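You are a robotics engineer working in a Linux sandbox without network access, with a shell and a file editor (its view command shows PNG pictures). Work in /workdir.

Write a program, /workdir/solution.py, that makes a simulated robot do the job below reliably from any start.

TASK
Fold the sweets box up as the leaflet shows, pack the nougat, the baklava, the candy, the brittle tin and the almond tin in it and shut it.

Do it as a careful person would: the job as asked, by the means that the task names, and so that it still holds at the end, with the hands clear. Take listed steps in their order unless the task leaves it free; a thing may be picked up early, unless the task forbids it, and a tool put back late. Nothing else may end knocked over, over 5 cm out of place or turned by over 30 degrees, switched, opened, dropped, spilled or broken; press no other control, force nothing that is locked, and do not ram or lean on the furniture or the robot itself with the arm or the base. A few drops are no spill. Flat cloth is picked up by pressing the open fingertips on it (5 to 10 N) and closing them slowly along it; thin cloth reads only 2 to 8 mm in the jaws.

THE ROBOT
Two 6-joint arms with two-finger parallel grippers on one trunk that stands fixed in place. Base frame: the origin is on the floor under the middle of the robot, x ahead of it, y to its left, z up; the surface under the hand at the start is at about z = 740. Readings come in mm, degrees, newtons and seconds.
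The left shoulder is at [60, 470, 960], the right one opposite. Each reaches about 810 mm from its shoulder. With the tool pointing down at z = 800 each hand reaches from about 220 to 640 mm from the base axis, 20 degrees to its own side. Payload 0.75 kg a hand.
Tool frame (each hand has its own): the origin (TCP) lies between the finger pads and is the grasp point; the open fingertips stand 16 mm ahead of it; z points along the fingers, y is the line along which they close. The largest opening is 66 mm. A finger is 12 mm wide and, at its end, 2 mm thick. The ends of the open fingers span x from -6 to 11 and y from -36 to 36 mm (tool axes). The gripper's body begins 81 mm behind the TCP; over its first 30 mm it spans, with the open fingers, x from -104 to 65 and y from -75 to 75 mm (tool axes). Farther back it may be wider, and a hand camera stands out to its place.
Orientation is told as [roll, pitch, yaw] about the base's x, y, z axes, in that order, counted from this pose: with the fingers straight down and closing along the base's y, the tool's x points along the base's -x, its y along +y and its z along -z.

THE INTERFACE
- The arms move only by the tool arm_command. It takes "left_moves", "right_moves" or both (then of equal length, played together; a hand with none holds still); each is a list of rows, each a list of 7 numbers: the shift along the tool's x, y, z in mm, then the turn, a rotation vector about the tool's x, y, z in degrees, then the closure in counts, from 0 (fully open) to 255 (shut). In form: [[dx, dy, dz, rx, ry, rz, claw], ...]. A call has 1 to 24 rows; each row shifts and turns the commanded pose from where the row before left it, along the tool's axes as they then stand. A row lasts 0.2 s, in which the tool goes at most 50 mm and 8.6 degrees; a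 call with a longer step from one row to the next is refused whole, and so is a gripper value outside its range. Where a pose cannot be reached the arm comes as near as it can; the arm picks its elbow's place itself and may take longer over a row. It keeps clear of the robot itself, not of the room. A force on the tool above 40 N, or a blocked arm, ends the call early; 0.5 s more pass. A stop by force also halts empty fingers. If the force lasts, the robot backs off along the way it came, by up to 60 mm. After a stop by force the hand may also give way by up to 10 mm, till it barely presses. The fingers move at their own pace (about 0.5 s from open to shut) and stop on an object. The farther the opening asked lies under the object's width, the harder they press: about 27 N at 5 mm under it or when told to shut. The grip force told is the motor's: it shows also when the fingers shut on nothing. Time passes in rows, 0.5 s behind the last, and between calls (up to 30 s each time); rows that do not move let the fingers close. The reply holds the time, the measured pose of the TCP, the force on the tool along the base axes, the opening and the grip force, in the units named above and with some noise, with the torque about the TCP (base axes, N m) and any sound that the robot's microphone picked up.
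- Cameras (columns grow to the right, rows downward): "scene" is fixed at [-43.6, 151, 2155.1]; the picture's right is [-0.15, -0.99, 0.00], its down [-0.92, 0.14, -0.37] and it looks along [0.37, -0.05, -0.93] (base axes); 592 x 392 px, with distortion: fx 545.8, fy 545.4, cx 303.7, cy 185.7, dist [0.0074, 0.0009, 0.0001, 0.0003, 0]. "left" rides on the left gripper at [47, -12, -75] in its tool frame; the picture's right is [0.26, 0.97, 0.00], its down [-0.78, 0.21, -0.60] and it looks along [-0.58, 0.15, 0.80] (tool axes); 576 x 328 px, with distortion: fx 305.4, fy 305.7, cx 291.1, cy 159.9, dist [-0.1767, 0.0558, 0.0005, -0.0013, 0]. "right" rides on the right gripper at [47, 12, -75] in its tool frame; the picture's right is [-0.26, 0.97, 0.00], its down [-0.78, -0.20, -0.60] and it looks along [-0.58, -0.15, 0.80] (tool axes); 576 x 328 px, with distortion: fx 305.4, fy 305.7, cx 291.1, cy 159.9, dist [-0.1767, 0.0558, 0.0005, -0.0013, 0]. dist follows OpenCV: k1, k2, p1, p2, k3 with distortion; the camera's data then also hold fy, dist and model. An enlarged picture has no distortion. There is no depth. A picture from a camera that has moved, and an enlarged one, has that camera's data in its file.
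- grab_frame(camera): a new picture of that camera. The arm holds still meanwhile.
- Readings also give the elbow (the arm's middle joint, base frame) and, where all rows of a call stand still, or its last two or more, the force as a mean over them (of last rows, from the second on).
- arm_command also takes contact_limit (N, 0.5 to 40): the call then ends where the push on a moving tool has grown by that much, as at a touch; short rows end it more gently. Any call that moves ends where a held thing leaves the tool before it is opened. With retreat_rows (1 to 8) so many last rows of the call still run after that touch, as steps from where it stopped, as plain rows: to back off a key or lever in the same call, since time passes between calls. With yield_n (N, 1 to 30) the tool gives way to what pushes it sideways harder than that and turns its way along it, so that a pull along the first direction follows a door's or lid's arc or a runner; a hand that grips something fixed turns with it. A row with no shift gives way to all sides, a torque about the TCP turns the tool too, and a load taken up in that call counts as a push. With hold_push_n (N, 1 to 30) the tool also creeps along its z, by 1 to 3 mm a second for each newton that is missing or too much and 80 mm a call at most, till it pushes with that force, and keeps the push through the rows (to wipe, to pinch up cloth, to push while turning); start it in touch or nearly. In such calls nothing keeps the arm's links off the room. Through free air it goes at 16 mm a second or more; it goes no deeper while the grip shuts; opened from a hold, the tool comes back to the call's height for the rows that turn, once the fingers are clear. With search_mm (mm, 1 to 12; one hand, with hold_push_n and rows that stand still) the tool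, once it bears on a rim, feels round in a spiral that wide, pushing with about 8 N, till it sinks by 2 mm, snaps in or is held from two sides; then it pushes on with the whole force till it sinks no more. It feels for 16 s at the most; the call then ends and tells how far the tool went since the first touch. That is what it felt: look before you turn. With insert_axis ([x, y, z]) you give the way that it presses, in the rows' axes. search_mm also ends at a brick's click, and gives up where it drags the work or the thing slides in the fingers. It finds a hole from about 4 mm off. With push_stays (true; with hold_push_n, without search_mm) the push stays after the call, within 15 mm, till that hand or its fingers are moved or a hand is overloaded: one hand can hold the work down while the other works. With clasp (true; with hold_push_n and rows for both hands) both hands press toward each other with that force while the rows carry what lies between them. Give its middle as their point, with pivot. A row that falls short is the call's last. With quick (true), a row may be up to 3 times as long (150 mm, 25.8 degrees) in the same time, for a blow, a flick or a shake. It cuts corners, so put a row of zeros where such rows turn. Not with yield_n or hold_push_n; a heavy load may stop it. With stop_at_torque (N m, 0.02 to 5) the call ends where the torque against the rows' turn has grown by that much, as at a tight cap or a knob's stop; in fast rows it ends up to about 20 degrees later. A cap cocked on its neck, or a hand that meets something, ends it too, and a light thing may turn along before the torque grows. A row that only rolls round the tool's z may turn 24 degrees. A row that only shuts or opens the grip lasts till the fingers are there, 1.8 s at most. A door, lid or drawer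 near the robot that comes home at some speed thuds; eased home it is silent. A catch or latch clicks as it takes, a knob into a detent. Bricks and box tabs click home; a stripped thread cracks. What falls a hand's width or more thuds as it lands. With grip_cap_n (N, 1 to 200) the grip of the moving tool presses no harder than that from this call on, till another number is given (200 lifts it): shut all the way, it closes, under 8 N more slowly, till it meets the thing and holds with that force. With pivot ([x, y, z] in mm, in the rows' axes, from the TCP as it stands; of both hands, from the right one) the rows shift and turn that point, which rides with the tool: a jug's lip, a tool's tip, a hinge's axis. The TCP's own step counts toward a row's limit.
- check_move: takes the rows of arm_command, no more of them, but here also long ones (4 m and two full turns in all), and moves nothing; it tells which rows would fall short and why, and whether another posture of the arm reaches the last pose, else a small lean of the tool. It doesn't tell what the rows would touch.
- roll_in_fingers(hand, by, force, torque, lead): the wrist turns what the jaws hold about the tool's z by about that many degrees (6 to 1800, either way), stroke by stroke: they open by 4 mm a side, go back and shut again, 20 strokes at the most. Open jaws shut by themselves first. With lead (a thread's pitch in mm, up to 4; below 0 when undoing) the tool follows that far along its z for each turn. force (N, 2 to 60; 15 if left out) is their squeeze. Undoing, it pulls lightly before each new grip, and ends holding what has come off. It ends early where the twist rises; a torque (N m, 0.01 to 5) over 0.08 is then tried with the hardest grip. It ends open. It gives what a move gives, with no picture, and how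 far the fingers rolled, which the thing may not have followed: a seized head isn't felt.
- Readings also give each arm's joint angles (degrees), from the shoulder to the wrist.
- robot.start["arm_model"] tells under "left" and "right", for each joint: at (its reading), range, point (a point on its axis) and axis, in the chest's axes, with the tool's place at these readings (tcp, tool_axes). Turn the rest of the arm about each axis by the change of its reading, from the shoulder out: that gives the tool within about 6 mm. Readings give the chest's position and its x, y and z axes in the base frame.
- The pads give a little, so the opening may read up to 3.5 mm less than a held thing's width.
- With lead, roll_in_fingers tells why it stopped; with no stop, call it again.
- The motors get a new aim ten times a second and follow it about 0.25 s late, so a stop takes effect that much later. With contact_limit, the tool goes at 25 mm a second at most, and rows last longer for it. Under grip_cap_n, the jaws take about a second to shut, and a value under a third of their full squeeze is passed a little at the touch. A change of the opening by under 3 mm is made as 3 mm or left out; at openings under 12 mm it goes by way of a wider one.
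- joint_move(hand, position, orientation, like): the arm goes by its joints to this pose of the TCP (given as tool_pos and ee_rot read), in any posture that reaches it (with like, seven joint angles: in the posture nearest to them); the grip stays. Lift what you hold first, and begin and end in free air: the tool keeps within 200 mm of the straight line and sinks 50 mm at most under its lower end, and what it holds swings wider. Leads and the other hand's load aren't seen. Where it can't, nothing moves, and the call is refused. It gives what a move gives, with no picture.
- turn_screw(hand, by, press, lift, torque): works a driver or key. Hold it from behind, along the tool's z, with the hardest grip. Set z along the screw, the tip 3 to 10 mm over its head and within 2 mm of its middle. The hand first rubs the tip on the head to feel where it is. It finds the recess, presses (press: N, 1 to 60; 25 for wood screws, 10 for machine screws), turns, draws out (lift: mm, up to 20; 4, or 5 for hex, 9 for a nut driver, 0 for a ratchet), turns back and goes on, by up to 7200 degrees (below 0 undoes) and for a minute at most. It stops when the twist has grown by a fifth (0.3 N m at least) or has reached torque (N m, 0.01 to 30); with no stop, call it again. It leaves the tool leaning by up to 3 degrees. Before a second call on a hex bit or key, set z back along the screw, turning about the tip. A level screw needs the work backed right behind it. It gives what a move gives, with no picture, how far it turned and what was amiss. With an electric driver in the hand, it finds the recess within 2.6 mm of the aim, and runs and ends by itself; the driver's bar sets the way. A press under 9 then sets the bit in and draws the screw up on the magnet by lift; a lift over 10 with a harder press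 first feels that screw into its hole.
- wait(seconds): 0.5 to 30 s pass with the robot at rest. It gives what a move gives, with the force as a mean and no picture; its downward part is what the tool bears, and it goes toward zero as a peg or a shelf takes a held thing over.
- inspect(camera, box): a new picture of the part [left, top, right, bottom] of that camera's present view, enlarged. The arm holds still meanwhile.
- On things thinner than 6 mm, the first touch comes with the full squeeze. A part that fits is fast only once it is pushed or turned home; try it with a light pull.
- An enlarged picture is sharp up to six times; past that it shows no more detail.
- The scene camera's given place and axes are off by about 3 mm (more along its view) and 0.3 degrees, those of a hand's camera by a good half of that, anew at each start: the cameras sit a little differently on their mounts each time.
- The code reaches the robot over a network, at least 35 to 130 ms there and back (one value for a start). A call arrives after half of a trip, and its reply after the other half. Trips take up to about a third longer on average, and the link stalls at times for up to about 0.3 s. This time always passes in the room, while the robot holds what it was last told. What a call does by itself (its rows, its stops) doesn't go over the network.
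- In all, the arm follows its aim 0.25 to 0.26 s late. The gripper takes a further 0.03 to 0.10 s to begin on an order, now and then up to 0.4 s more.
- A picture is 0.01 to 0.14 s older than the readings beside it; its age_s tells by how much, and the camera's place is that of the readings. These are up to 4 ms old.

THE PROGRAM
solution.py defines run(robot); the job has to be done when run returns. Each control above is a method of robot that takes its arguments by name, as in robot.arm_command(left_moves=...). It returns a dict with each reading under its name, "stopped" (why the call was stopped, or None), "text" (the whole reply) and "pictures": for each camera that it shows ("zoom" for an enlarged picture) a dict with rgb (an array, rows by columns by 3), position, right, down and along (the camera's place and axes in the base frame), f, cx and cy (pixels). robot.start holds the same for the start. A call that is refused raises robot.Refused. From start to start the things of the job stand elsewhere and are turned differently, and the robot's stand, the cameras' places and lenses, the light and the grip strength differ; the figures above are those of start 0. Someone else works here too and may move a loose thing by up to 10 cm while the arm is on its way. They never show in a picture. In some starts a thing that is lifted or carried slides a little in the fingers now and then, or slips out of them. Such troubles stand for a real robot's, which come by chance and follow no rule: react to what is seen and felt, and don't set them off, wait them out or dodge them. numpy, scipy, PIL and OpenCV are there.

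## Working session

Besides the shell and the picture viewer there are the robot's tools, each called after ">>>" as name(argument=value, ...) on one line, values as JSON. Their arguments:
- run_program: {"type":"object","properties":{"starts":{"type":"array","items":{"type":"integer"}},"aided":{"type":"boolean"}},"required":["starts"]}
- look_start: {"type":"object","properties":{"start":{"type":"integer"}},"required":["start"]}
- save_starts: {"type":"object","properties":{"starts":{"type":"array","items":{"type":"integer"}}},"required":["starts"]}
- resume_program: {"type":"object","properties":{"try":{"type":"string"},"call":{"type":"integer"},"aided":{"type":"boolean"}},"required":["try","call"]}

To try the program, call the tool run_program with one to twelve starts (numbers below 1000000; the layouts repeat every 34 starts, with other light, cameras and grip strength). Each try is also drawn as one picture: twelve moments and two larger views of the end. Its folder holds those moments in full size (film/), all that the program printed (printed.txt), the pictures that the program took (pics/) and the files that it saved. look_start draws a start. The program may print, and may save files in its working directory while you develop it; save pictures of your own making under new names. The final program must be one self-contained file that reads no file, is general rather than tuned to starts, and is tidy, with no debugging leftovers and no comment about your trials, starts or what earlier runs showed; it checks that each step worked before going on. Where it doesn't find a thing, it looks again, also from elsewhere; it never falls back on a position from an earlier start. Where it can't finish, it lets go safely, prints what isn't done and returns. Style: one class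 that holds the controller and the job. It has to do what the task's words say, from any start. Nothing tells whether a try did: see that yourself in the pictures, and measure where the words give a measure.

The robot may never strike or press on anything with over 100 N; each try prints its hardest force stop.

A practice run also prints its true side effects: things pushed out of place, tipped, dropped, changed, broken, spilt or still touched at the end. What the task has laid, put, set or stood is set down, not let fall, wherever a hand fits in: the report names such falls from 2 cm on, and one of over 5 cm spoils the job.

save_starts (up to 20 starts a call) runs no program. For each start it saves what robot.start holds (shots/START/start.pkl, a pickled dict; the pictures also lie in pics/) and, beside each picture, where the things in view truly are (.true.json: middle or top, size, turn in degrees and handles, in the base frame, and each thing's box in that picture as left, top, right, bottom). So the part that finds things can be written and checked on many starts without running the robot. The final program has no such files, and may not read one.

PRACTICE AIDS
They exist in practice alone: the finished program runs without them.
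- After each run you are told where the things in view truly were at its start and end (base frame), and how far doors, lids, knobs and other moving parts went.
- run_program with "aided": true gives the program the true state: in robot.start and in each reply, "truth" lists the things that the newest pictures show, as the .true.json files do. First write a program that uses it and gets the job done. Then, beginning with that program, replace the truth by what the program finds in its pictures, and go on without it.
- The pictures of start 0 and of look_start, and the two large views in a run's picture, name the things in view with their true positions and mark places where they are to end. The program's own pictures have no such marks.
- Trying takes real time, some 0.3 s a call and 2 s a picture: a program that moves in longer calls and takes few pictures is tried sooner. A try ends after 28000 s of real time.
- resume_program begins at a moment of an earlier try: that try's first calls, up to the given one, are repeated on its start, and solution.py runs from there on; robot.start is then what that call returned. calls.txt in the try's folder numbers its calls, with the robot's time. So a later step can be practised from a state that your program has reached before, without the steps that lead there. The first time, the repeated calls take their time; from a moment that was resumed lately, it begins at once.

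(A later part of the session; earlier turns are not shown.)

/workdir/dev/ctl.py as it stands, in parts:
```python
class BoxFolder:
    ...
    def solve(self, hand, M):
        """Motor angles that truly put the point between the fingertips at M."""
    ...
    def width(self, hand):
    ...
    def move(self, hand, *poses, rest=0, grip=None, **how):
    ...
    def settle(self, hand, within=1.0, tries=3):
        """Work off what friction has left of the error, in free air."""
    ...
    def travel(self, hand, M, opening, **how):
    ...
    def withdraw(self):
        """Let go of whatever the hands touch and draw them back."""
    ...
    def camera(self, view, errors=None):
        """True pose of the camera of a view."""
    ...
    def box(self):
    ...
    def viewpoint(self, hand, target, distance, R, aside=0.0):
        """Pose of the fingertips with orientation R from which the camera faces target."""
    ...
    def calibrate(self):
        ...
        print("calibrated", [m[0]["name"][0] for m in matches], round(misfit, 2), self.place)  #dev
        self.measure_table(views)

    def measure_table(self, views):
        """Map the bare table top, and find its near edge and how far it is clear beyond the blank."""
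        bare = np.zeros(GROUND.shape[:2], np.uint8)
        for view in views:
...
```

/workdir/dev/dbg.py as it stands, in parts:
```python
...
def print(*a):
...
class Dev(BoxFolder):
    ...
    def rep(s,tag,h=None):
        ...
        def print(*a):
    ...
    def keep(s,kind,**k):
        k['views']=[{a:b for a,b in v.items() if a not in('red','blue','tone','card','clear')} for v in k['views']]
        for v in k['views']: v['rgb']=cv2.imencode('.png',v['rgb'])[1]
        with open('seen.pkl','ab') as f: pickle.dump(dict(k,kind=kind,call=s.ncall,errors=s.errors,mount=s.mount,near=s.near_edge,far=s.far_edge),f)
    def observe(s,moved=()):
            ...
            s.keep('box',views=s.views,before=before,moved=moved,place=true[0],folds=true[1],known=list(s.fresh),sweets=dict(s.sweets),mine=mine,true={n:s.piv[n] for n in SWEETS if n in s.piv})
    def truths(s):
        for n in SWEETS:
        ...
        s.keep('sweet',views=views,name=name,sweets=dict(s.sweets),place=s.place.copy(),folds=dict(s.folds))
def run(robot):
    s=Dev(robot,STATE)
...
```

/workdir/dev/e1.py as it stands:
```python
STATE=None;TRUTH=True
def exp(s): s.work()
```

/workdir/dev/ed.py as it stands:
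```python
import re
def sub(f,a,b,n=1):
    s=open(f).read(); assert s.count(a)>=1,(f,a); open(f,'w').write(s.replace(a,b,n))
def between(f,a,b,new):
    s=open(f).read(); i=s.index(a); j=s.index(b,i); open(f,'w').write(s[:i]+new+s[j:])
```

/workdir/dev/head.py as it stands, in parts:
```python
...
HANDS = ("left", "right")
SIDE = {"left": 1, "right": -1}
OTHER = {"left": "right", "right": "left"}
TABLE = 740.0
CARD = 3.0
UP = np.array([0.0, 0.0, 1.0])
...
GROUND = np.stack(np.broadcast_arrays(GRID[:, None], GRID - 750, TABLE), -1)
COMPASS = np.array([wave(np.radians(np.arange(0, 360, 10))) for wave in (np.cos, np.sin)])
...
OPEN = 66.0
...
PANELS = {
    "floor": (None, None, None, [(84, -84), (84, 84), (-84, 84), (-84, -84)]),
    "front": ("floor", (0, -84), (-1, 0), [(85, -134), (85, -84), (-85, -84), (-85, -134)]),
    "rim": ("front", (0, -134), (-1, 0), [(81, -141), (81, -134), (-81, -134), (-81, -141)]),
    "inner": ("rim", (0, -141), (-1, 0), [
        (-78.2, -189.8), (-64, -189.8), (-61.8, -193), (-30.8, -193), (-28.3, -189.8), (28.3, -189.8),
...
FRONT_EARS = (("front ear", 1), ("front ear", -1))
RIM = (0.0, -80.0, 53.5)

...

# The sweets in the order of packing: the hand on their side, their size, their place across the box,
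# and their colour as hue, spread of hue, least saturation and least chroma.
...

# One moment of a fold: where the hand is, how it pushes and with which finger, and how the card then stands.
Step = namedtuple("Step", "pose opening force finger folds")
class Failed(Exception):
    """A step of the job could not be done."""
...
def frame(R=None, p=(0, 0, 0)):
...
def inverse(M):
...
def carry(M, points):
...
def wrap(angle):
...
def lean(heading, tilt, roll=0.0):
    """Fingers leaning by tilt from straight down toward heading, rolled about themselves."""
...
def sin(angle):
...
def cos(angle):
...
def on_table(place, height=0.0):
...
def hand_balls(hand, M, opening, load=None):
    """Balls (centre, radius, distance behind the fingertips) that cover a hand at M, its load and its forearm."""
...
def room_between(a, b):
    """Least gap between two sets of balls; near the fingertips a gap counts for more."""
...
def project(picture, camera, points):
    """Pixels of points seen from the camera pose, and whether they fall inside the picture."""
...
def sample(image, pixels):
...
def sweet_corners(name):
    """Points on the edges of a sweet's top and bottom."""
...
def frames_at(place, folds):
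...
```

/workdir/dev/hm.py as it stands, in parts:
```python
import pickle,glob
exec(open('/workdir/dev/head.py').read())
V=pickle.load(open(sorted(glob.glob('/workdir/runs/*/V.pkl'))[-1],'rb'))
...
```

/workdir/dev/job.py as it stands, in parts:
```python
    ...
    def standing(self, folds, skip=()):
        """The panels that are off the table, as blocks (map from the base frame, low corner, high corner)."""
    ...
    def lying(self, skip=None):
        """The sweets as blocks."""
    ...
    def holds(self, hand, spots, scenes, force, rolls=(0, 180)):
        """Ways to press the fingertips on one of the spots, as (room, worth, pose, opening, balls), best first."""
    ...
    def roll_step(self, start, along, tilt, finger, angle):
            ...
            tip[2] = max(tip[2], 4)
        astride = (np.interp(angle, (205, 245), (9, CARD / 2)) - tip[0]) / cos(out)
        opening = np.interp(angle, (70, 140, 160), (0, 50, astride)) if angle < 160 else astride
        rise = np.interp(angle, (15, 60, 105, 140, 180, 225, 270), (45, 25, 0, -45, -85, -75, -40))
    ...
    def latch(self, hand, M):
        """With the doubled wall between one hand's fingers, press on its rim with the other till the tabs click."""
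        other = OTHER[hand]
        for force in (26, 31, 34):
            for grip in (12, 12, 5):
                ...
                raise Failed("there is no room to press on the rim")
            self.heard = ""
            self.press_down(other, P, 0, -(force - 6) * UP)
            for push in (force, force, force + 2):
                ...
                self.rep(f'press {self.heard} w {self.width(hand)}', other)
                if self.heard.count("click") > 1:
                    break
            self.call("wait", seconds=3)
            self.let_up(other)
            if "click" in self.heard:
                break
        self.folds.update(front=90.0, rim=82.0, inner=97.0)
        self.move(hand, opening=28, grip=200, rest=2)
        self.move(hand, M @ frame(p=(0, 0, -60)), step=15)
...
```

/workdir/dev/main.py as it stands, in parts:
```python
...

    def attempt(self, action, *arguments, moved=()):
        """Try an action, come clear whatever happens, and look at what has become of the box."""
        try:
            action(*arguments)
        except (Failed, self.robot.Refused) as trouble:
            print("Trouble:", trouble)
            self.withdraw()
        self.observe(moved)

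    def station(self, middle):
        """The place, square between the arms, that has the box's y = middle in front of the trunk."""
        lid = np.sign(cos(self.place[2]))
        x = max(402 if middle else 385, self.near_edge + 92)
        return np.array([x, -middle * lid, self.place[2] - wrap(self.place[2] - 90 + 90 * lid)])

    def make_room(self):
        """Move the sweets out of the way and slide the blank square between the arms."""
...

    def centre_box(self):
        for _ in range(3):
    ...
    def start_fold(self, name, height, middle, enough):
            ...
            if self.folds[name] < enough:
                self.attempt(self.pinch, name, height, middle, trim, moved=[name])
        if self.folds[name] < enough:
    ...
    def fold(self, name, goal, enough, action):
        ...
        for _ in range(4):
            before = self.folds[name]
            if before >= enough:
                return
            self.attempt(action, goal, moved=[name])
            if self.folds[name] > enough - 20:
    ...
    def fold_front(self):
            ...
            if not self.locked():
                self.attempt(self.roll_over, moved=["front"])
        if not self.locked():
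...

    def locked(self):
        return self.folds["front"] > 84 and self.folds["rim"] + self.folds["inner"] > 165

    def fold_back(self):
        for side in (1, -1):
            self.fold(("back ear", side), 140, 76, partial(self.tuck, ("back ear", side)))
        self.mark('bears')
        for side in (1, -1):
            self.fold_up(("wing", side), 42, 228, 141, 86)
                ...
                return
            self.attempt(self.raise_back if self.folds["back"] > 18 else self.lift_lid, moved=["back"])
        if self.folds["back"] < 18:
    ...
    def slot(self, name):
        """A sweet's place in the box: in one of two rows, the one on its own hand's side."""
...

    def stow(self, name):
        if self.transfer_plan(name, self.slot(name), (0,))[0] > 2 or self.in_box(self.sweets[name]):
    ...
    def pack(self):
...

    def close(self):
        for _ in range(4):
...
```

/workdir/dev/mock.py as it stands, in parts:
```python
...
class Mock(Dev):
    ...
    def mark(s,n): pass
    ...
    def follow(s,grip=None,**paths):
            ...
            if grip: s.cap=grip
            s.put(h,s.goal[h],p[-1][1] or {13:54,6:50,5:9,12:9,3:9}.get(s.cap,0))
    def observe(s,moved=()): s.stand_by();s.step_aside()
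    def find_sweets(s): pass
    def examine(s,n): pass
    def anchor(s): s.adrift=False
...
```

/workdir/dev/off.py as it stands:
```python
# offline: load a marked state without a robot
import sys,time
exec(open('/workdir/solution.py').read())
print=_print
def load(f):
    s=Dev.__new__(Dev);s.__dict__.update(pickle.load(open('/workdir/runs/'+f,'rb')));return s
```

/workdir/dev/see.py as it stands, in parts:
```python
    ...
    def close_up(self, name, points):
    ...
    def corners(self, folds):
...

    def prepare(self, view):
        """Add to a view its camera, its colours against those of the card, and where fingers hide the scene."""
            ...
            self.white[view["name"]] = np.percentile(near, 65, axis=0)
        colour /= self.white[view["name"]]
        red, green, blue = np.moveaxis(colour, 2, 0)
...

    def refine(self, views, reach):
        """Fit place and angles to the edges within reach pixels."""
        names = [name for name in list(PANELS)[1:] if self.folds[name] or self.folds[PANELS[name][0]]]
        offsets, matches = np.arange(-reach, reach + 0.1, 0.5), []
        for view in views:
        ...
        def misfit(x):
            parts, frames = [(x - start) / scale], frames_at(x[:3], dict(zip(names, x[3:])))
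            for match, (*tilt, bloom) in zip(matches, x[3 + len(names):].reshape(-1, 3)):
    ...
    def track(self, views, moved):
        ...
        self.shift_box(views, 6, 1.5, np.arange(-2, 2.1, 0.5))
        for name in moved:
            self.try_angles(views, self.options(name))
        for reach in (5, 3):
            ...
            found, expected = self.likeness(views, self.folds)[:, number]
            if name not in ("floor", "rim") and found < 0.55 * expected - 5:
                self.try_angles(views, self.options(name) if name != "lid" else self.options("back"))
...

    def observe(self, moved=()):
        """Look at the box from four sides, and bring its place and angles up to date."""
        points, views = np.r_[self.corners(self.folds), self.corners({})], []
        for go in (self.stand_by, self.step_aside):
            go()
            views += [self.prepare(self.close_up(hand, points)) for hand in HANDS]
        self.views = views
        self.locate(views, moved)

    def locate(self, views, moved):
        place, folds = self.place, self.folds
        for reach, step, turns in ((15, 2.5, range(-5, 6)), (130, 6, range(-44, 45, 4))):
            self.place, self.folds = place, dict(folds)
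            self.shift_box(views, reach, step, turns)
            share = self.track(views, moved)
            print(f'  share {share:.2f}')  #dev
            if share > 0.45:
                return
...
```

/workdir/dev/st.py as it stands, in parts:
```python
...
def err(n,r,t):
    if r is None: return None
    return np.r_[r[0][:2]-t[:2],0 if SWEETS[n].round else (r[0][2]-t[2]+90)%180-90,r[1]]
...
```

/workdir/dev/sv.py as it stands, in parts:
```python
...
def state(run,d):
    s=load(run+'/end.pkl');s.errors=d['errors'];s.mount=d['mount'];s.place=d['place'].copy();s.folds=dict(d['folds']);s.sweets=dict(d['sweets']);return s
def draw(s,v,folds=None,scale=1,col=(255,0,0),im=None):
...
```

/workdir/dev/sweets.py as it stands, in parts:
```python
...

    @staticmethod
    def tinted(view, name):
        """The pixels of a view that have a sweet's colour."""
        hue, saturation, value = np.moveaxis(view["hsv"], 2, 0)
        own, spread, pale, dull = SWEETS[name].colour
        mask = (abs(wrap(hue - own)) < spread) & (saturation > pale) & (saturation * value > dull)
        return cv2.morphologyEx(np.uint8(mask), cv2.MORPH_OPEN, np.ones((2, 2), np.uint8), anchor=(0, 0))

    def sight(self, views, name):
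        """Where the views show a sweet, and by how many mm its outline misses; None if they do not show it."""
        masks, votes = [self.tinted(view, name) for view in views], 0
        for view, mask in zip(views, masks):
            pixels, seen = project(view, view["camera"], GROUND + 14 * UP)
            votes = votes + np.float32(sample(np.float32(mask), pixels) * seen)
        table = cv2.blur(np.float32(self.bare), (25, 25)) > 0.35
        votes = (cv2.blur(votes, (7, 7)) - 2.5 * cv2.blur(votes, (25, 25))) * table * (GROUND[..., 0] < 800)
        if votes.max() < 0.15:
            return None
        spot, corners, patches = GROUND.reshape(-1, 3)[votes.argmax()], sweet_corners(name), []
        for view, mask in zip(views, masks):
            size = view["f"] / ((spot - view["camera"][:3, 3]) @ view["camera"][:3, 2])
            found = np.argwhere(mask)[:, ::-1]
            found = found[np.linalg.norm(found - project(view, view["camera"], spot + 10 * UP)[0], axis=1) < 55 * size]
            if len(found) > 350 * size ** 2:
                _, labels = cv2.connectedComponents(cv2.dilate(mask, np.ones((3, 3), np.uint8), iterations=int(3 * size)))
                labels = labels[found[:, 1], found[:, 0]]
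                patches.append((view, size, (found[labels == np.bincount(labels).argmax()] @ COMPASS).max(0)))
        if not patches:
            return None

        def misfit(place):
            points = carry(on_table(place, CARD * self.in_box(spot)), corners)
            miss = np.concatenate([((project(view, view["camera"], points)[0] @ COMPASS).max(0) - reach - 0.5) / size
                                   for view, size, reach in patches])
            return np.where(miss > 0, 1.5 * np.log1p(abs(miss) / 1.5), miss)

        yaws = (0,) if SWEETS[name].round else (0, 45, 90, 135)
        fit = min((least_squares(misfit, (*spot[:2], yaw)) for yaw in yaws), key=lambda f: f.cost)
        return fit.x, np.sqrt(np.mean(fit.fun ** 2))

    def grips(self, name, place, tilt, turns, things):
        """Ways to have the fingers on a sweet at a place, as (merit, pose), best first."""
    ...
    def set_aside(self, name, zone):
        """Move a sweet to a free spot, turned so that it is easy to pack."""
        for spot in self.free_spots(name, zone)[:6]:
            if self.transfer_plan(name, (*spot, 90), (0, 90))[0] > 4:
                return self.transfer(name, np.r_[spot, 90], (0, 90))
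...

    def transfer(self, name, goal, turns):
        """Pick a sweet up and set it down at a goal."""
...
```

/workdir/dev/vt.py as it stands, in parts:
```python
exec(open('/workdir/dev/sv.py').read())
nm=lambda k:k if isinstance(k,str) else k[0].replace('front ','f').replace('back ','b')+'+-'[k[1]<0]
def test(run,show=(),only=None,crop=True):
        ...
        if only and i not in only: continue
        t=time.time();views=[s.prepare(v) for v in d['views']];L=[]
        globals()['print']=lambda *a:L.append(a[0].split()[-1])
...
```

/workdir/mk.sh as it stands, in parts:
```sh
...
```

```bash
cd /workdir; cat > /tmp/e.py <<'E'
exec(open('dev/ed.py').read())
between('dev/head.py','# The sweets in the order','# One moment','''# The sweets in the order of packing: the hand on their side, their size and their place across the box; then all
# their shades and those that only they have, each as lowest and highest hue, least saturation and least vividness.
Sweet = namedtuple("Sweet", "hand size round slot shades mark")
SWEETS = {
    "nougat": Sweet("left", (55, 40, 20), False, -48, (70, 170, 0.15, 0.42), (90, 150, 0.2, 0.5)),
    "baklava": Sweet("left", (50, 42, 21), False, 0, (-35, 11, 0.1, 0.42), (-35, -10, 0.13, 0.5)),
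    "candy": Sweet("left", (56, 36, 20), False, 46, (37, 62, 0.19, 0.72), (39, 56, 0.3, 0.85)),
    "brittle tin": Sweet("right", (50, 50, 20), True, -31, (-8, 11, 0.22, 0.5), (-4, 11, 0.4, 0.85)),
    "almond tin": Sweet("right", (50, 50, 20), True, 31, (185, 240, 0.2, 0.42), (198, 230, 0.3, 0.55)),
}

''')
between('dev/sweets.py','    @staticmethod\n    def tinted','    def grips(self','''    @staticmethod
    def tinted(view, low, high, pale, dull):
        """The pixels of a view that lie within a range of shades."""
        hue, saturation, value = np.moveaxis(view["hsv"], 2, 0)
        mask = ((hue - low) % 360 < high - low) & (saturation > pale) & (saturation + value / 2 > dull)
        return cv2.medianBlur(np.uint8(mask), 3)

    def patch(self, view, name, spot):
        """How far a sweet's patch round a spot reaches in all directions, and the pixels to the mm there."""
        size = view["f"] / ((spot - view["camera"][:3, 3]) @ view["camera"][:3, 2])
        mask = self.tinted(view, *SWEETS[name].shades)
        found = np.argwhere(mask)[:, ::-1]
        found = found[np.linalg.norm(found - project(view, view["camera"], spot)[0], axis=1) < 58 * size]
        if size < 0 or len(found) < 400 * size ** 2:
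            return None
        labels = cv2.connectedComponents(cv2.dilate(mask, None, iterations=int(2 * size)))[1][found[:, 1], found[:, 0]]
        return view, (found[labels == np.bincount(labels).argmax()] @ COMPASS).max(0), size

    def sight(self, views, name, reach=np.inf, height=0.0):
        """Where the views show a sweet within reach of its last place, and by how many mm its outline misses."""
        votes, last = 0, self.sweets.get(name, np.zeros(3))
        for view in views:
            pixels, seen = project(view, view["camera"], GROUND + (14 + height) * UP)
            votes = votes + sample(np.float32(self.tinted(view, *SWEETS[name].mark)), pixels) * np.float32(seen)
        votes = cv2.blur(votes, (7, 7)) - 2.5 * cv2.blur(votes, (25, 25))
        votes *= (cv2.blur(np.float32(self.bare), (25, 25)) > 0.35) & (GROUND[..., 0] < 800)
        votes *= np.linalg.norm(GROUND[..., :2] - last[:2], axis=2) < reach
        spot = GROUND.reshape(-1, 3)[votes.argmax()]
        patches = [p for view in views for p in [self.patch(view, name, spot + (12 + height) * UP)] if p]
        if votes.max() < 0.12 or not patches:
            return None, np.inf

        def misfit(place):
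            points = carry(on_table(place, height or CARD * self.in_box(spot)), sweet_corners(name))
            miss = np.concatenate([((project(view, view["camera"], points)[0] @ COMPASS).max(0) - extent - 0.5) / size
                                   for view, extent, size in patches])
            return np.where(miss > 0, 1.5 * np.log1p(abs(miss) / 1.5), miss)

        yaws = (0,) if SWEETS[name].round else (0, 45, 90, 135)
        fit = min((least_squares(misfit, (*spot[:2], yaw)) for yaw in yaws), key=lambda f: f.cost)
        return fit.x, np.sqrt(np.mean(fit.fun ** 2))

''')
sub('dev/st.py','if r is None: return None','if r[0] is None: return None')
E
python3 /tmp/e.py; ./mk.sh; python3 dev/st.py 05 sweet box 2>&1 | tail -48
```

```text
050_start0 12 box almond tin [-12.8  26.7   0.    2.5]
050_start14 1 sweet brittle tin [-1.3 -1.3  0.   0.9]
050_start18 1 sweet nougat [ 2.1  0.5 -0.7  0.8]
050_start18 4 sweet candy [0.8 1.8 0.8 0.7]
050_start21 1 sweet nougat [ 3.9 -2.5 -0.7  0.7]
050_start21 4 sweet brittle tin [ 3.  -4.7  0.   0.5]
050_start21 8 box nougat [  3.5 -11.4  43.6   2.4]
050_start21 8 box baklava [ 1.7 -6.7  2.4  1.7]
050_start21 12 box baklava [ 1.6 -7.7  9.8  2.3]
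050_start3 4 box almond tin [-21.6  46.5   0.    2.9]
050_start3 12 box candy [-13.3  -3.6 -33.8   2.4]
050_start7 1 sweet candy [ 9.5  6.5 87.5 27.3]
050_start7 12 box brittle tin [-12.8  24.7   0.    2.3]
050_start7 16 box nougat [ 0.6 -4.8 12.   2.1]
050_start7 16 box brittle tin [-20.1  33.6   0.    2.6]
053_start0 1 sweet baklava [-1.5  3.   0.1  0.7]
053_start0 4 box nougat [-1.8  2.5 12.6  1.4]
053_start0 4 box almond tin [-3.1 31.8  0.   2.4]
053_start0 8 box nougat [-1.4  1.2 15.6  1.5]
053_start0 12 box nougat [-0.4  0.3 20.6  1.9]
053_start0 16 box nougat [-0.4 -0.3 21.2  1.9]
053_start11 1 sweet almond tin [-0.  -0.8  0.   0.4]
053_start14 1 sweet brittle tin [-1.5 -1.1  0.   1. ]
053_start14 8 box baklava [-6.7  1.   6.2  1.7]
053_start18 1 sweet nougat [ 1.9  1.  -0.1  0.8]
053_start18 4 sweet candy [1.1 1.6 0.  0.8]
053_start18 8 box almond tin [-2.1 52.7  0.   2.7]
053_start18 12 box baklava [ -3.5   2.8 -11.4   1.5]
053_start18 16 box baklava [ -5.1   2.4 -20.7   1.7]
053_start18 16 box almond tin [-1.8 38.3  0.   2.4]
053_start18 20 box brittle tin [-5.1 -9.6  0.   1.7]
053_start7 1 sweet candy [ 1.5  1.3 -0.3  0.9]
('box', 'nougat') 35 seen 34 median [1.8 0.7 4.1 1.5] 90% [ 3.4  3.5 14.7  2.4]
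('box', 'baklava') 35 seen 23 median [2.5 1.7 1.6 1.2] 90% [4.8 3.3 9.1 2.4]
('box', 'candy') 35 seen 27 median [1.3 1.1 1.2 1. ] 90% [4.3 3.1 5.1 2.4]
('box', 'brittle tin') 35 seen 25 median [1.4 1.1 0.  1.7] 90% [4.1 7.3 0.  2. ]
('box', 'almond tin') 35 seen 28 median [1.4 1.7 0.  1.8] 90% [ 2.9 33.7  0.   2.4]
('sweet', 'brittle tin') 3 seen 3 median [1.5 1.3 0.  0.9] 90% [2.7 4.  0.  1. ]
('sweet', 'nougat') 3 seen 3 median [2.1 1.  0.7 0.8] 90% [3.5 2.2 0.7 0.8]
('sweet', 'candy') 4 seen 4 median [1.3 1.7 0.5 0.9] 90% [ 7.1  5.1 61.5 19.4]
('sweet', 'baklava') 1 seen 1 median [1.5 3.  0.1 0.7] 90% [1.5 3.  0.1 0.7]
('sweet', 'almond tin') 1 seen 1 median [0.  0.8 0.  0.4] 90% [0.  0.8 0.  0.4]
```

```bash
cd /workdir; cat > /tmp/e.py <<'E'
exec(open('dev/ed.py').read())
between('dev/see.py','    def prepare(self','        colour /= self.white','''    def balance(self, view):
        """Learn from a view of the box what colour the card has in that camera."""
        pixels, seen = project(view, self.camera(view), self.corners(self.folds))
        x, y, w, h = cv2.boundingRect(np.int32(pixels[seen]))
        near = view["rgb"][y:y + h, x:x + w].reshape(-1, 3) + 1.0
        near = near[(near[:, 1] > 0.8 * near[:, 0]) & (near[:, 1] < 1.25 * near[:, 0]) & (near[:, 2] > 60)]
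        if len(near) > 2500:
            self.white[view["name"]] = np.percentile(near, 65, axis=0)
        return view

    def prepare(self, view):
        """Add to a view its camera, its colours against those of the card, and where fingers hide the scene."""
        colour = cv2.GaussianBlur(view["rgb"].astype(np.float32), (0, 0), 0.6) + 1
        view["camera"] = self.camera(view)
''')
between('dev/see.py','    def observe(self','    def locate','''    def observe(self, moved=()):
        """Look at the box from four sides, and bring its place, its angles and the sweets' places up to date."""
        points, views, before = np.r_[self.corners(self.folds), self.corners({})], [], self.place
        packed = [name for name, place in self.sweets.items() if self.in_box(place)]
        for go in (self.stand_by, self.step_aside):
            go()
            views += [self.prepare(self.balance(self.close_up(hand, points))) for hand in HANDS]
        self.views = views  #dev
        self.locate(views, moved)
        for name, last in self.sweets.items():
            place, miss = self.sight(views, name, 140)
            if miss < 1.9 and np.linalg.norm((place - last)[:2]) > 20:
                self.sweets[name] = place
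            elif name in packed:
                self.sweets[name] = self.carried(last, before, self.place)

''')
sub('dev/sweets.py','''    def grips(self''','''    @staticmethod
    def carried(place, before, after):
        """Where a thing comes to lie when what it lies on moves from before to after."""
        at = carry(on_table(after) @ inverse(on_table(before)), (*place[:2], TABLE))
        return np.r_[at[:2], place[2] + after[2] - before[2]]

    def look_down(self, hand, spot, distance):
        """A view of a spot on the table, from as nearly above it as the hand can take one."""
        things, other = self.standing(self.folds) + self.lying(), self.balls(OTHER[hand])

        def merit(M):
            slack = self.slack(hand, [M])
            balls = hand_balls(hand, M, OPEN) if slack > 0 else None
            room = -99 if balls is None else min(self.room(balls, things), room_between(balls, other) - 10)
            return min(2 * slack, room, 16) - 12 * (M @ self.mount[hand])[2, 2] - abs(self.solve(hand, M)[5]) / 40

        M = max((self.viewpoint(hand, np.r_[spot[:2], TABLE + 15], distance, lean(*angles))
                 for angles in product(range(0, 360, 30), (0, 15, 30), (0, 90, 180, 270))), key=merit)
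        self.travel(hand, M, OPEN)
        self.move(hand, rest=1)
        return self.prepare(self.look(hand))

    def search(self, name, views=()):
        """Find a sweet: in the views given, in the scene camera's, then all over the table from the hands."""
        own = SWEETS[name].hand
        spots = [(own, 400, 380), (own, 580, 330), (own, 420, 0), (own, 330, 520), (own, 560, 520), (own, 600, 130),
                 (OTHER[own], 400, 380), (OTHER[own], 580, 330), (OTHER[own], 450, 540)]
        looks = [lambda: views, lambda: [self.prepare(self.look("scene"))]]
        looks += [lambda h=h, x=x, y=y: [self.look_down(h, (x, y * SIDE[h]), 360)] for h, x, y in spots]
        for look in looks:
            for view in look():
                place, miss = self.sight([view], name)
                if miss < 2.1:
                    print('found', name, view['name'], place, round(miss, 1))  #dev
                    self.sweets[name] = place
                    return
        raise Failed(f"the {name} is nowhere to be seen")

    def examine(self, name):
        """Take a close look at a sweet, wherever it has got to."""
        for _ in range(5):
            last = self.sweets[name]
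            view = self.look_down(SWEETS[name].hand, last, 200)
            place, miss = self.sight([view], name, 150)
            self.seen_sweet(view, name, place, miss)  #dev
            if miss > 3.5:
                self.search(name)
                continue
            self.sweets[name] = place
            if np.linalg.norm((place - last)[:2]) < 25:
                return
        raise Failed(f"the {name} cannot be made out")

    def grips(self''')
between('dev/sweets.py','    def transfer(self','ZZZ','''''') if 0 else None
s=open('dev/sweets.py').read();s=s[:s.index('    def transfer(self')]+'''    def correction(self, name, hand, expected, height=0.0):
        """The move that takes a sweet from where it should be to where the hand's camera sees it, if any does."""
        self.sweets[name] = expected
        view = self.prepare(self.look(hand))
        place, miss = self.sight([view], name, 40, height)
        self.seen_sweet(view, name, place, miss, height)  #dev
        if miss > 3 or np.linalg.norm((place - expected)[:2]) > 14:
            return None
        twist = 0 if SWEETS[name].round else wrap(2 * (place[2] - expected[2])) / 2
        return on_table(np.r_[place[:2], expected[2] + np.clip(twist, -10, 10)]) @ inverse(on_table(expected))

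    def pick_up(self, name, pick, opening):
        hand = SWEETS[name].hand
        self.travel(hand, pick @ frame(p=(0, 0, -60)), opening, lowest=60)
        self.move(hand, pick @ frame(p=(0, 0, -32)), step=12, rest=1)
        shift = self.correction(name, hand, self.sweets[name])
        if shift is None:
            raise Failed(f"the {name} is not where it was")
        pick = shift @ pick
        self.move(hand, pick @ frame(p=(0, 0, -20)), step=8)
        self.settle(hand)
        self.move(hand, pick, step=6)
        self.move(hand, opening=0, grip=6, rest=6)
        self.rep(f'grip {self.reply[hand + "_finger_force"]}', hand)
        self.move(hand, frame(p=12 * UP) @ pick, pick @ frame(p=(0, 0, -40)), step=10)

    def transfer(self, name, goal, turns):
        """Pick a sweet up and set it down at a goal."""
        hand = SWEETS[name].hand
        merit, pick, drop, opening = self.transfer_plan(name, goal, turns)
        print('transfer', name, round(merit, 1), pick is not None and pick[:3, 2], drop is not None and drop[:3, 2])  #dev
        if merit < -2:
            raise Failed(f"the {name} cannot be reached")
        self.pick_up(name, pick, opening if self.in_box(self.sweets[name]) else OPEN)
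        above = frame(p=8 * UP) @ drop @ frame(p=(0, 0, -60 if self.in_box(goal) else -25))
        if self.width(hand) > 25:
            self.travel(hand, above, 0, lowest=45, load=name)
        if self.width(hand) < 25:
            raise Failed(f"the {name} slipped out")
        self.move(hand, frame(p=26 * UP) @ drop, step=10, rest=1)
        self.settle(hand)
        shift = self.correction(name, hand, np.array(goal, float), 26 + CARD * self.in_box(goal))
        if shift is not None:
            drop[:3, 3] -= carry(shift, (*goal[:2], 0)) - (*goal[:2], 0)
            self.move(hand, frame(p=22 * UP) @ drop, step=3)
        self.move(hand, drop, step=5)
        self.move(hand, drop, force=-2 * UP)
        self.rep('set', hand)
        self.move(hand, opening=opening, force=-1 * UP, grip=200, rest=1)
        self.move(hand, frame(p=15 * UP) @ drop, above, step=10)
''';open('dev/sweets.py','w').write(s)
sub('dev/sweets.py','''        """Move a sweet to a free spot, turned so that it is easy to pack."""
''','''        """Move a sweet to a free spot, turned so that it is easy to pack."""
        self.examine(name)
''')
sub('dev/ctl.py','''        self.measure_table(views)
''','''        self.measure_table(views)
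        views = [self.prepare(view) for view in [*map(self.balance, views[3:])][::-1] + views[:3]]
        for name in SWEETS:
            self.search(name, views)
''')
between('dev/dbg.py','    def truths(s)','def run(robot)','''    def seen_sweet(s,view,name,place,miss,height=0):
        t=s.now.get(name);print(s.ncall,'SWEET',name,height or '',place,round(miss,1),'true',t and t['centre']+[t['yaw'],t['tilt']])
        s.keep('sweet',views=[view],name=name,height=height,sweets=dict(s.sweets),place=s.place.copy(),folds=dict(s.folds),true={n:s.now[n] for n in SWEETS if n in s.now})
''')
sub('dev/dbg.py',"'tone','card','clear')","'tone','card','clear','hsv')")
sub('dev/dbg.py',"near=s.near_edge,","white=dict(s.white),near=s.near_edge,")
sub('dev/vt.py','s.prepare(v) for','s.prepare(s.balance(v)) for')
sub('dev/sv.py',"s.sweets=dict(d['sweets']);","s.sweets=dict(d['sweets']);s.white=dict(d.get('white') or dict.fromkeys(s.lenses,(190.,183.,170.)));")
E
python3 /tmp/e.py; ./mk.sh
```

```text
(no output)
```

```bash
cd /workdir; cat > /tmp/e.py <<'E'
exec(open('dev/ed.py').read())
sub('dev/job.py','''        astride = (np.interp(angle, (205, 245), (9, CARD / 2)) - tip[0]) / cos(out)
''','''        outside = tip @ (sin(folds["front"]), 0, -cos(folds["front"]))
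        astride = min(OPEN, (np.interp(angle, (205, 245), (9, CARD / 2)) - outside) / sin(folds["front"] + out))
''')
sub('dev/job.py','''        other = OTHER[hand]
        for force in (26''','''        other, self.heard = OTHER[hand], ""
        for force in (26''')
sub('dev/job.py','''            self.heard = ""
''','')
sub('dev/job.py','''            if "click" in self.heard:
                break
        self.folds.update(front=90.0, rim=82.0, inner=97.0)
''','''            if self.heard.count("click") > 1:
                break
        self.folds.update(LOCKED if "click" in self.heard else {"front": 52.0, "rim": 40.0, "inner": 73.0})
''')
sub('dev/head.py','''RIM = (0.0''','''LOCKED = {"front": 90.0, "rim": 80.0, "inner": 99.0, **dict.fromkeys(FRONT_EARS, 90.0)}
RIM = (0.0''')
sub('dev/see.py','''        names = [name for name in list(PANELS)[1:] if self.folds[name] or self.folds[PANELS[name][0]]]
''','''        names = [name for name in self.loose() if self.folds[name] or self.folds[PANELS[name][0]]]
''')
sub('dev/see.py','''parts, frames = [(x - start) / scale], frames_at(x[:3], dict(zip(names, x[3:])))''','''parts, frames = [(x - start) / scale], frames_at(x[:3], {**self.folds, **dict(zip(names, x[3:]))})''')
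sub('dev/see.py','''        for name in moved:
            self.try_angles''','''        for name in set(moved) & set(self.loose()):
            self.try_angles''')
sub('dev/see.py','''            if name not in ("floor", "rim") and found''','''            if name in self.loose() and name != "rim" and found''')
sub('dev/see.py','''    def refine(self''','''    def locked(self):
        return self.folds["front"] > 84 and self.folds["rim"] + self.folds["inner"] > 165

    def loose(self):
        """The panels whose angles are open: all but those that the locked front wall holds."""
        return [name for name in list(PANELS)[1:] if name == "front" or not (name in LOCKED and self.locked())]

    def refine(self''')
between('dev/main.py','    def locked(self)','    def fold_back','')
between('dev/main.py','    def make_room','    def centre_box','''    def make_room(self, clear=68, within=(6, 14, 4)):
        """Move the sweets out of the way and slide the blank square between the arms."""
        for _ in range(12):
            station = self.station(75)
            zone = self.zone(np.linspace(self.place, station, 5))
            near = [n for n, p in self.sweets.items() if cv2.pointPolygonTest(zone, tuple(p[:2]), True) > -clear]
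            if near:
                self.attempt(self.set_aside, near[0], zone)
            elif (abs(self.place - station) > within).any():
                self.attempt(self.drag, station)
            else:
                return
        raise Failed("the blank could not be slid into place")

    def work_on(self, name, action, *arguments):
        """Try an action on a panel, after putting the box back in its place if it has strayed."""
        self.make_room(40, (10, 25, 6))
        self.attempt(action, *arguments, moved=[name])

''')
sub('dev/main.py','self.attempt(self.pinch, name, height, middle, trim, moved=[name])','self.work_on(name, self.pinch, name, height, middle, trim)')
sub('dev/main.py','''            before = self.folds[name]
            if before >= enough:
                return
            self.attempt(action, goal, moved=[name])''','''            if self.folds[name] >= enough:
                return
            self.work_on(name, action, goal)''')
sub('dev/main.py','self.attempt(self.roll_over, moved=["front"])','self.work_on("front", self.roll_over)')
sub('dev/main.py','''self.attempt(self.raise_back if self.folds["back"] > 18 else self.lift_lid, moved=["back"])''','''self.work_on("back", self.raise_back if self.folds["back"] > 18 else self.lift_lid)''')
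between('dev/main.py','    def stow(self','    def close(self','''    def packed(self, name):
        """Whether a sweet lies in its place in the box."""
        miss = self.sweets[name] - self.slot(name)
        return np.linalg.norm(miss[:2]) < 7 and (SWEETS[name].round or abs(wrap(2 * miss[2])) < 24)

    def stow(self, name):
        """Put a sweet in its place, by way of a handier spot if need be, and look at it there."""
        self.examine(name)
        if self.packed(name):
            return
        if self.transfer_plan(name, self.slot(name), (0,))[0] > 2 or self.in_box(self.sweets[name]):
            self.transfer(name, self.slot(name), (0,))
        else:
            self.set_aside(name, self.zone([self.place]))
        self.examine(name)

    def pack(self):
        for name in [*SWEETS] * 2:
            for _ in range(6):
                if self.packed(name):
                    break
                self.centre_box()
                self.attempt(self.stow, name)
            else:
                raise Failed(f"the {name} is not in its place")
        self.mark('packed')

''')
sub('dev/sweets.py','''        self.move(hand, frame(p=26 * UP) @ drop, step=10, rest=1)
''','''        self.move(hand, frame(p=26 * UP) @ drop, step=10, rest=1)
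''')
sub('dev/mock.py','''    def find_sweets(s): pass
    def examine(s,n): pass''','''    def look(s,*a): return None
    def prepare(s,v): return v
    def sight(s,v,n,*a): return s.sweets[n],0
    def seen_sweet(s,*a): pass''')
E
python3 /tmp/e.py; ./mk.sh; (python3 dev/mock.py 0 > /tmp/m0.txt 2>&1 & python3 dev/mock.py 18 > /tmp/m1.txt 2>&1; wait); cut -c1-130 /tmp/m0.txt | sed -E 's/ +/ /g' | grep -v ^tow; echo; cut -c1-130 /tmp/m1.txt | sed -E 's/ +/ /g'| grep -v -E "^(pinch|tow)"
```

```text
== 0 [482. -75. 25.] 300
transfer baklava 20.3 [ 0. 0. -1.] [ 0. 0. -1.]
pinch right side ('right', -25, 10, -1) 5.8
Trouble: the fingers slid on the right side
pinch right side ('right', -25, 10, -1) 5.8
Trouble: the fingers slid on the right side
pinch right side ('right', -25, 10, -1) 5.8
Trouble: the fingers slid on the right side
pinch right side ('right', -25, 10, -1) 5.8
Trouble: the fingers slid on the right side
pinch right side ('right', -25, 10, -1) 5.8
Trouble: the fingers slid on the right side
pinch right side ('right', -25, 10, -1) 5.8
Trouble: the fingers slid on the right side
Stopped, because the right side did not come off the table. Not done: the side walls, the front wall, the back wall and the lid, p
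rows 657 cpu 3

== 18 [324. 38. 141.] 189.0
transfer nougat 19.2 [-0.1 -0.1 -1. ] [ 0. 0.2 -1. ]
transfer candy 20.2 [ 0. 0. -1.] [ 0. 0. -1.]
Trouble: the fingers slid on the right side
Trouble: the fingers slid on the right side
Trouble: the fingers slid on the right side
Trouble: the fingers slid on the right side
Trouble: the fingers slid on the right side
Trouble: the fingers slid on the right side
Stopped, because the right side did not come off the table. Not done: the side walls, the front wall, the back wall and the lid, p
rows 991 cpu 5
```

```bash
cd /workdir; cat > /tmp/e.py <<'E'
exec(open('dev/ed.py').read())
sub('dev/mock.py',"p[-1][1] or {13:54,6:50,5:9,12:9,3:9}.get(s.cap,0))","(p[-1][1]+15*(s.cap==16 and p[-1][1]<45)) or {13:54,6:50,5:9,12:9,3:9}.get(s.cap,0))")
E
python3 /tmp/e.py; (python3 dev/mock.py 0 > /tmp/m0.txt 2>&1 & python3 dev/mock.py 18 > /tmp/m1.txt 2>&1; wait); cut -c1-130 /tmp/m0.txt | sed -E 's/ +/ /g' | grep -v ^tow; echo; cut -c1-60 /tmp/m1.txt | sed -E 's/ +/ /g'| grep -v -E "^(tow)"
```

```text
== 0 [482. -75. 25.] 300
transfer baklava 20.3 [ 0. 0. -1.] [ 0. 0. -1.]
pinch right side ('right', -25, 10, -1) 5.8
plan right side 17.6 [18. 0.] right [-0.2 0.5 -0.8] [17.6 -5. ] [ 2.2 -1.8 5.6] [ 0.5 -0.3 -0.8] 66.0
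pinch left side ('right', -25, 0, -1) 14.9
plan left side 16.8 [16.8 -0.2] left [ 0.1 -0.3 -1. ] [18. -7.9] [ -0.4 -41.2 4.9] [-0.1 0.4 -0.9] 40
pinch inner ('right', 0, 0, -1) 16.6
plan right front ear 11.7 [11.7 0. ] right [ 0. 0. -1.] [14.6 -1.1] [ 0. 26.8 6.2] [ 0. -0.7 -0.7] 66.0
plan left front ear 4.8 [4.8 0. ] right [ 0. 0. -1.] [18. -0.4] [ 0. 26.3 5.6] [ 0. -0.6 -0.8] 66.0
plan front 18 [18. 11.8] right [ 0. 0.5 -0.8] [18. -1.3] [ 0. 36.3 5.6] [ 0. -0.6 -0.8] 66.0
presser 11.6 [ 0.4 -0.4 -0.8]
plan right back ear 15.2 [ 15.2 -14.1] left [ 0.2 -0.4 -0.9] [18. 0.] [ 0. -80. 53.5] [ 0. 0. -1.] 0
plan left back ear 8.9 [8.9 0. ] left [ 0. 0. -1.] [18. 0.] [ 0. -80. 53.5] [ 0. 0. -1.] 0
pinch right wing ('left', 0, 0, 1) 16.4
plan right wing 11.8 [14.7 4. ] left [-0.4 -0.5 -0.8] [11.8 -6.8] [ -3.1 185.8 5.6] [ 0.4 0.4 -0.8] 66.0
pinch left wing ('left', 0, 0, -1) 16.6
plan left wing 10.1 [10.1 4. ] right [ 0.4 0.5 -0.8] [13.3 -5.5] [ 4. 268.9 4.2] [-0.1 -0.2 -1. ] 66.0
pinch flap ('left', 0, 0, 1) 16.7
plan flap 10.0 [18. 4.] left [-0.5 -0.4 -0.8] [10.8 -8.8] [ 2.4 185.3 5.6] [ 0.4 0.4 -0.8] 40
plan back 12.1 [12.1 0. ] left [ 0. -0.5 -0.9] [18. 4.4] [-1.5 14.1 4.2] [-0.1 0.2 -1. ] 66.0
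plan back 17.8 [18. 0.] left [ 0. -0.7 -0.7] [17.8 -1. ] [ 1.5 -75.9 54.7] [ 0.1 0.2 -1. ] 0
transfer nougat 16.2 [ 0. 0. -1.] [ 0. 0. -1.]
transfer baklava 17.4 [ 0. 0. -1.] [ 0. 0. -1.]
transfer candy 15.1 [ 0.2 -0.1 -1. ] [ 0.2 -0. -1. ]
transfer brittle tin 16.7 [ 0. 0. -1.] [ 0. 0. -1.]
transfer almond tin 14.4 [ 0. 0. -1.] [ 0. 0. -1.]
plan back 12.9 [18. 0.] left [ 0. -0.7 -0.7] [12.9 -3. ] [ 0. -76.8 56.7] [ 0. 0.7 -0.7] 0
The box is folded, packed and shut.
rows 3672 cpu 36

== 18 [324. 38. 141.] 189.0
transfer nougat 19.2 [-0.1 -0.1 -1. ] [ 0. 0.2 -1. ]
transfer candy 20.2 [ 0. 0. -1.] [ 0. 0. -1.]
pinch right side ('left', -25, 0, 1) 14.9
plan right side 18 [18. -0.2] right [ 0.1 0.3 -1. ] [18. 
pinch left side ('left', -25, -10, 1) 5.8
plan left side 16.9 [18. 0.] left [-0.2 -0.5 -0.8] [16.9 -5
pinch inner ('left', 0, 0, 1) 16.6
plan right front ear 4.8 [4.8 0. ] left [ 0. 0. -1.] [18. 
plan left front ear 11.7 [11.7 0. ] left [ 0. 0. -1.] [14.
plan front 18 [18. 11.8] left [-0. -0.5 -0.8] [18. -1.3] 
presser 11.6 [ 0.4 0.4 -0.8]
plan right back ear 8.9 [8.9 0. ] right [ 0. 0. -1.] [18. 
plan left back ear 15.2 [ 15.2 -14.1] right [ 0.2 0.4 -0.9]
pinch right wing ('right', 0, 0, 1) 16.6
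plan right wing 10.1 [10.1 4. ] left [ 0.4 -0.5 -0.8] [16.6
pinch left wing ('right', 0, 0, -1) 16.4
plan left wing 8.6 [14.7 4. ] right [-0.4 0.5 -0.8] [ 8.6 
pinch flap ('right', 0, 0, -1) 16.7
plan flap 10.0 [18. 4.] right [-0.5 0.4 -0.8] [10.8 -8.8] 
plan back 12.1 [12.1 0. ] right [ 0. 0.5 -0.9] [18. 4.4
plan back 17.8 [18. 0.] right [ 0. 0.7 -0.7] [17.8 -1. ] 
transfer nougat 11.0 [ 0. 0. -1.] [ 0. 0. -1.]
transfer baklava 17.7 [ 0.1 -0.3 -1. ] [-0. -0.3 -1. ]
transfer baklava 16.4 [ 0. 0. -1.] [ 0. 0. -1.]
transfer candy 11.9 [ 0. 0. -1.] [ 0. 0. -1.]
transfer brittle tin 15.4 [-0.2 -0.1 -1. ] [ 0.1 -0.2 -1. ]
transfer almond tin 16.8 [ 0. 0. -1.] [ 0. 0. -1.]
plan back 12.9 [18. 0.] right [ 0. 0.7 -0.7] [12.9 -3. ] 
The box is folded, packed and shut.
rows 3944 cpu 38
```

```bash
cd /workdir; cat > /tmp/e.py <<'E'
exec(open('dev/ed.py').read())
between('dev/main.py','    def attempt','    def station','''    def attempt(self, action, *arguments, moved=()):
        """Try an action, come clear whatever happens, and look at the box; tells whether the action ran through."""
        try:
            action(*arguments)
            done = True
        except (Failed, self.robot.Refused) as trouble:
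            print("Trouble:", trouble)
            self.withdraw()
            done = False
        self.observe(moved)
        return done

''')
between('dev/main.py','    def pack(self','    def close(self','''    def put_in(self, name):
        for _ in range(6):
            self.centre_box()
            if self.attempt(self.stow, name) and self.packed(name):
                return
        raise Failed(f"the {name} is not in its place")

    def pack(self):
        """Pack the sweets in their order, then go over them once more."""
        for name in [*SWEETS] * 2:
            self.put_in(name)
        self.mark('packed')

''')
sub('dev/e1.py','TRUTH=True','TRUTH=False')
E
python3 /tmp/e.py; ./mk.sh; cat dev/e1.py
```

```text
STATE=None;TRUTH=False
def exp(s): s.work()
```

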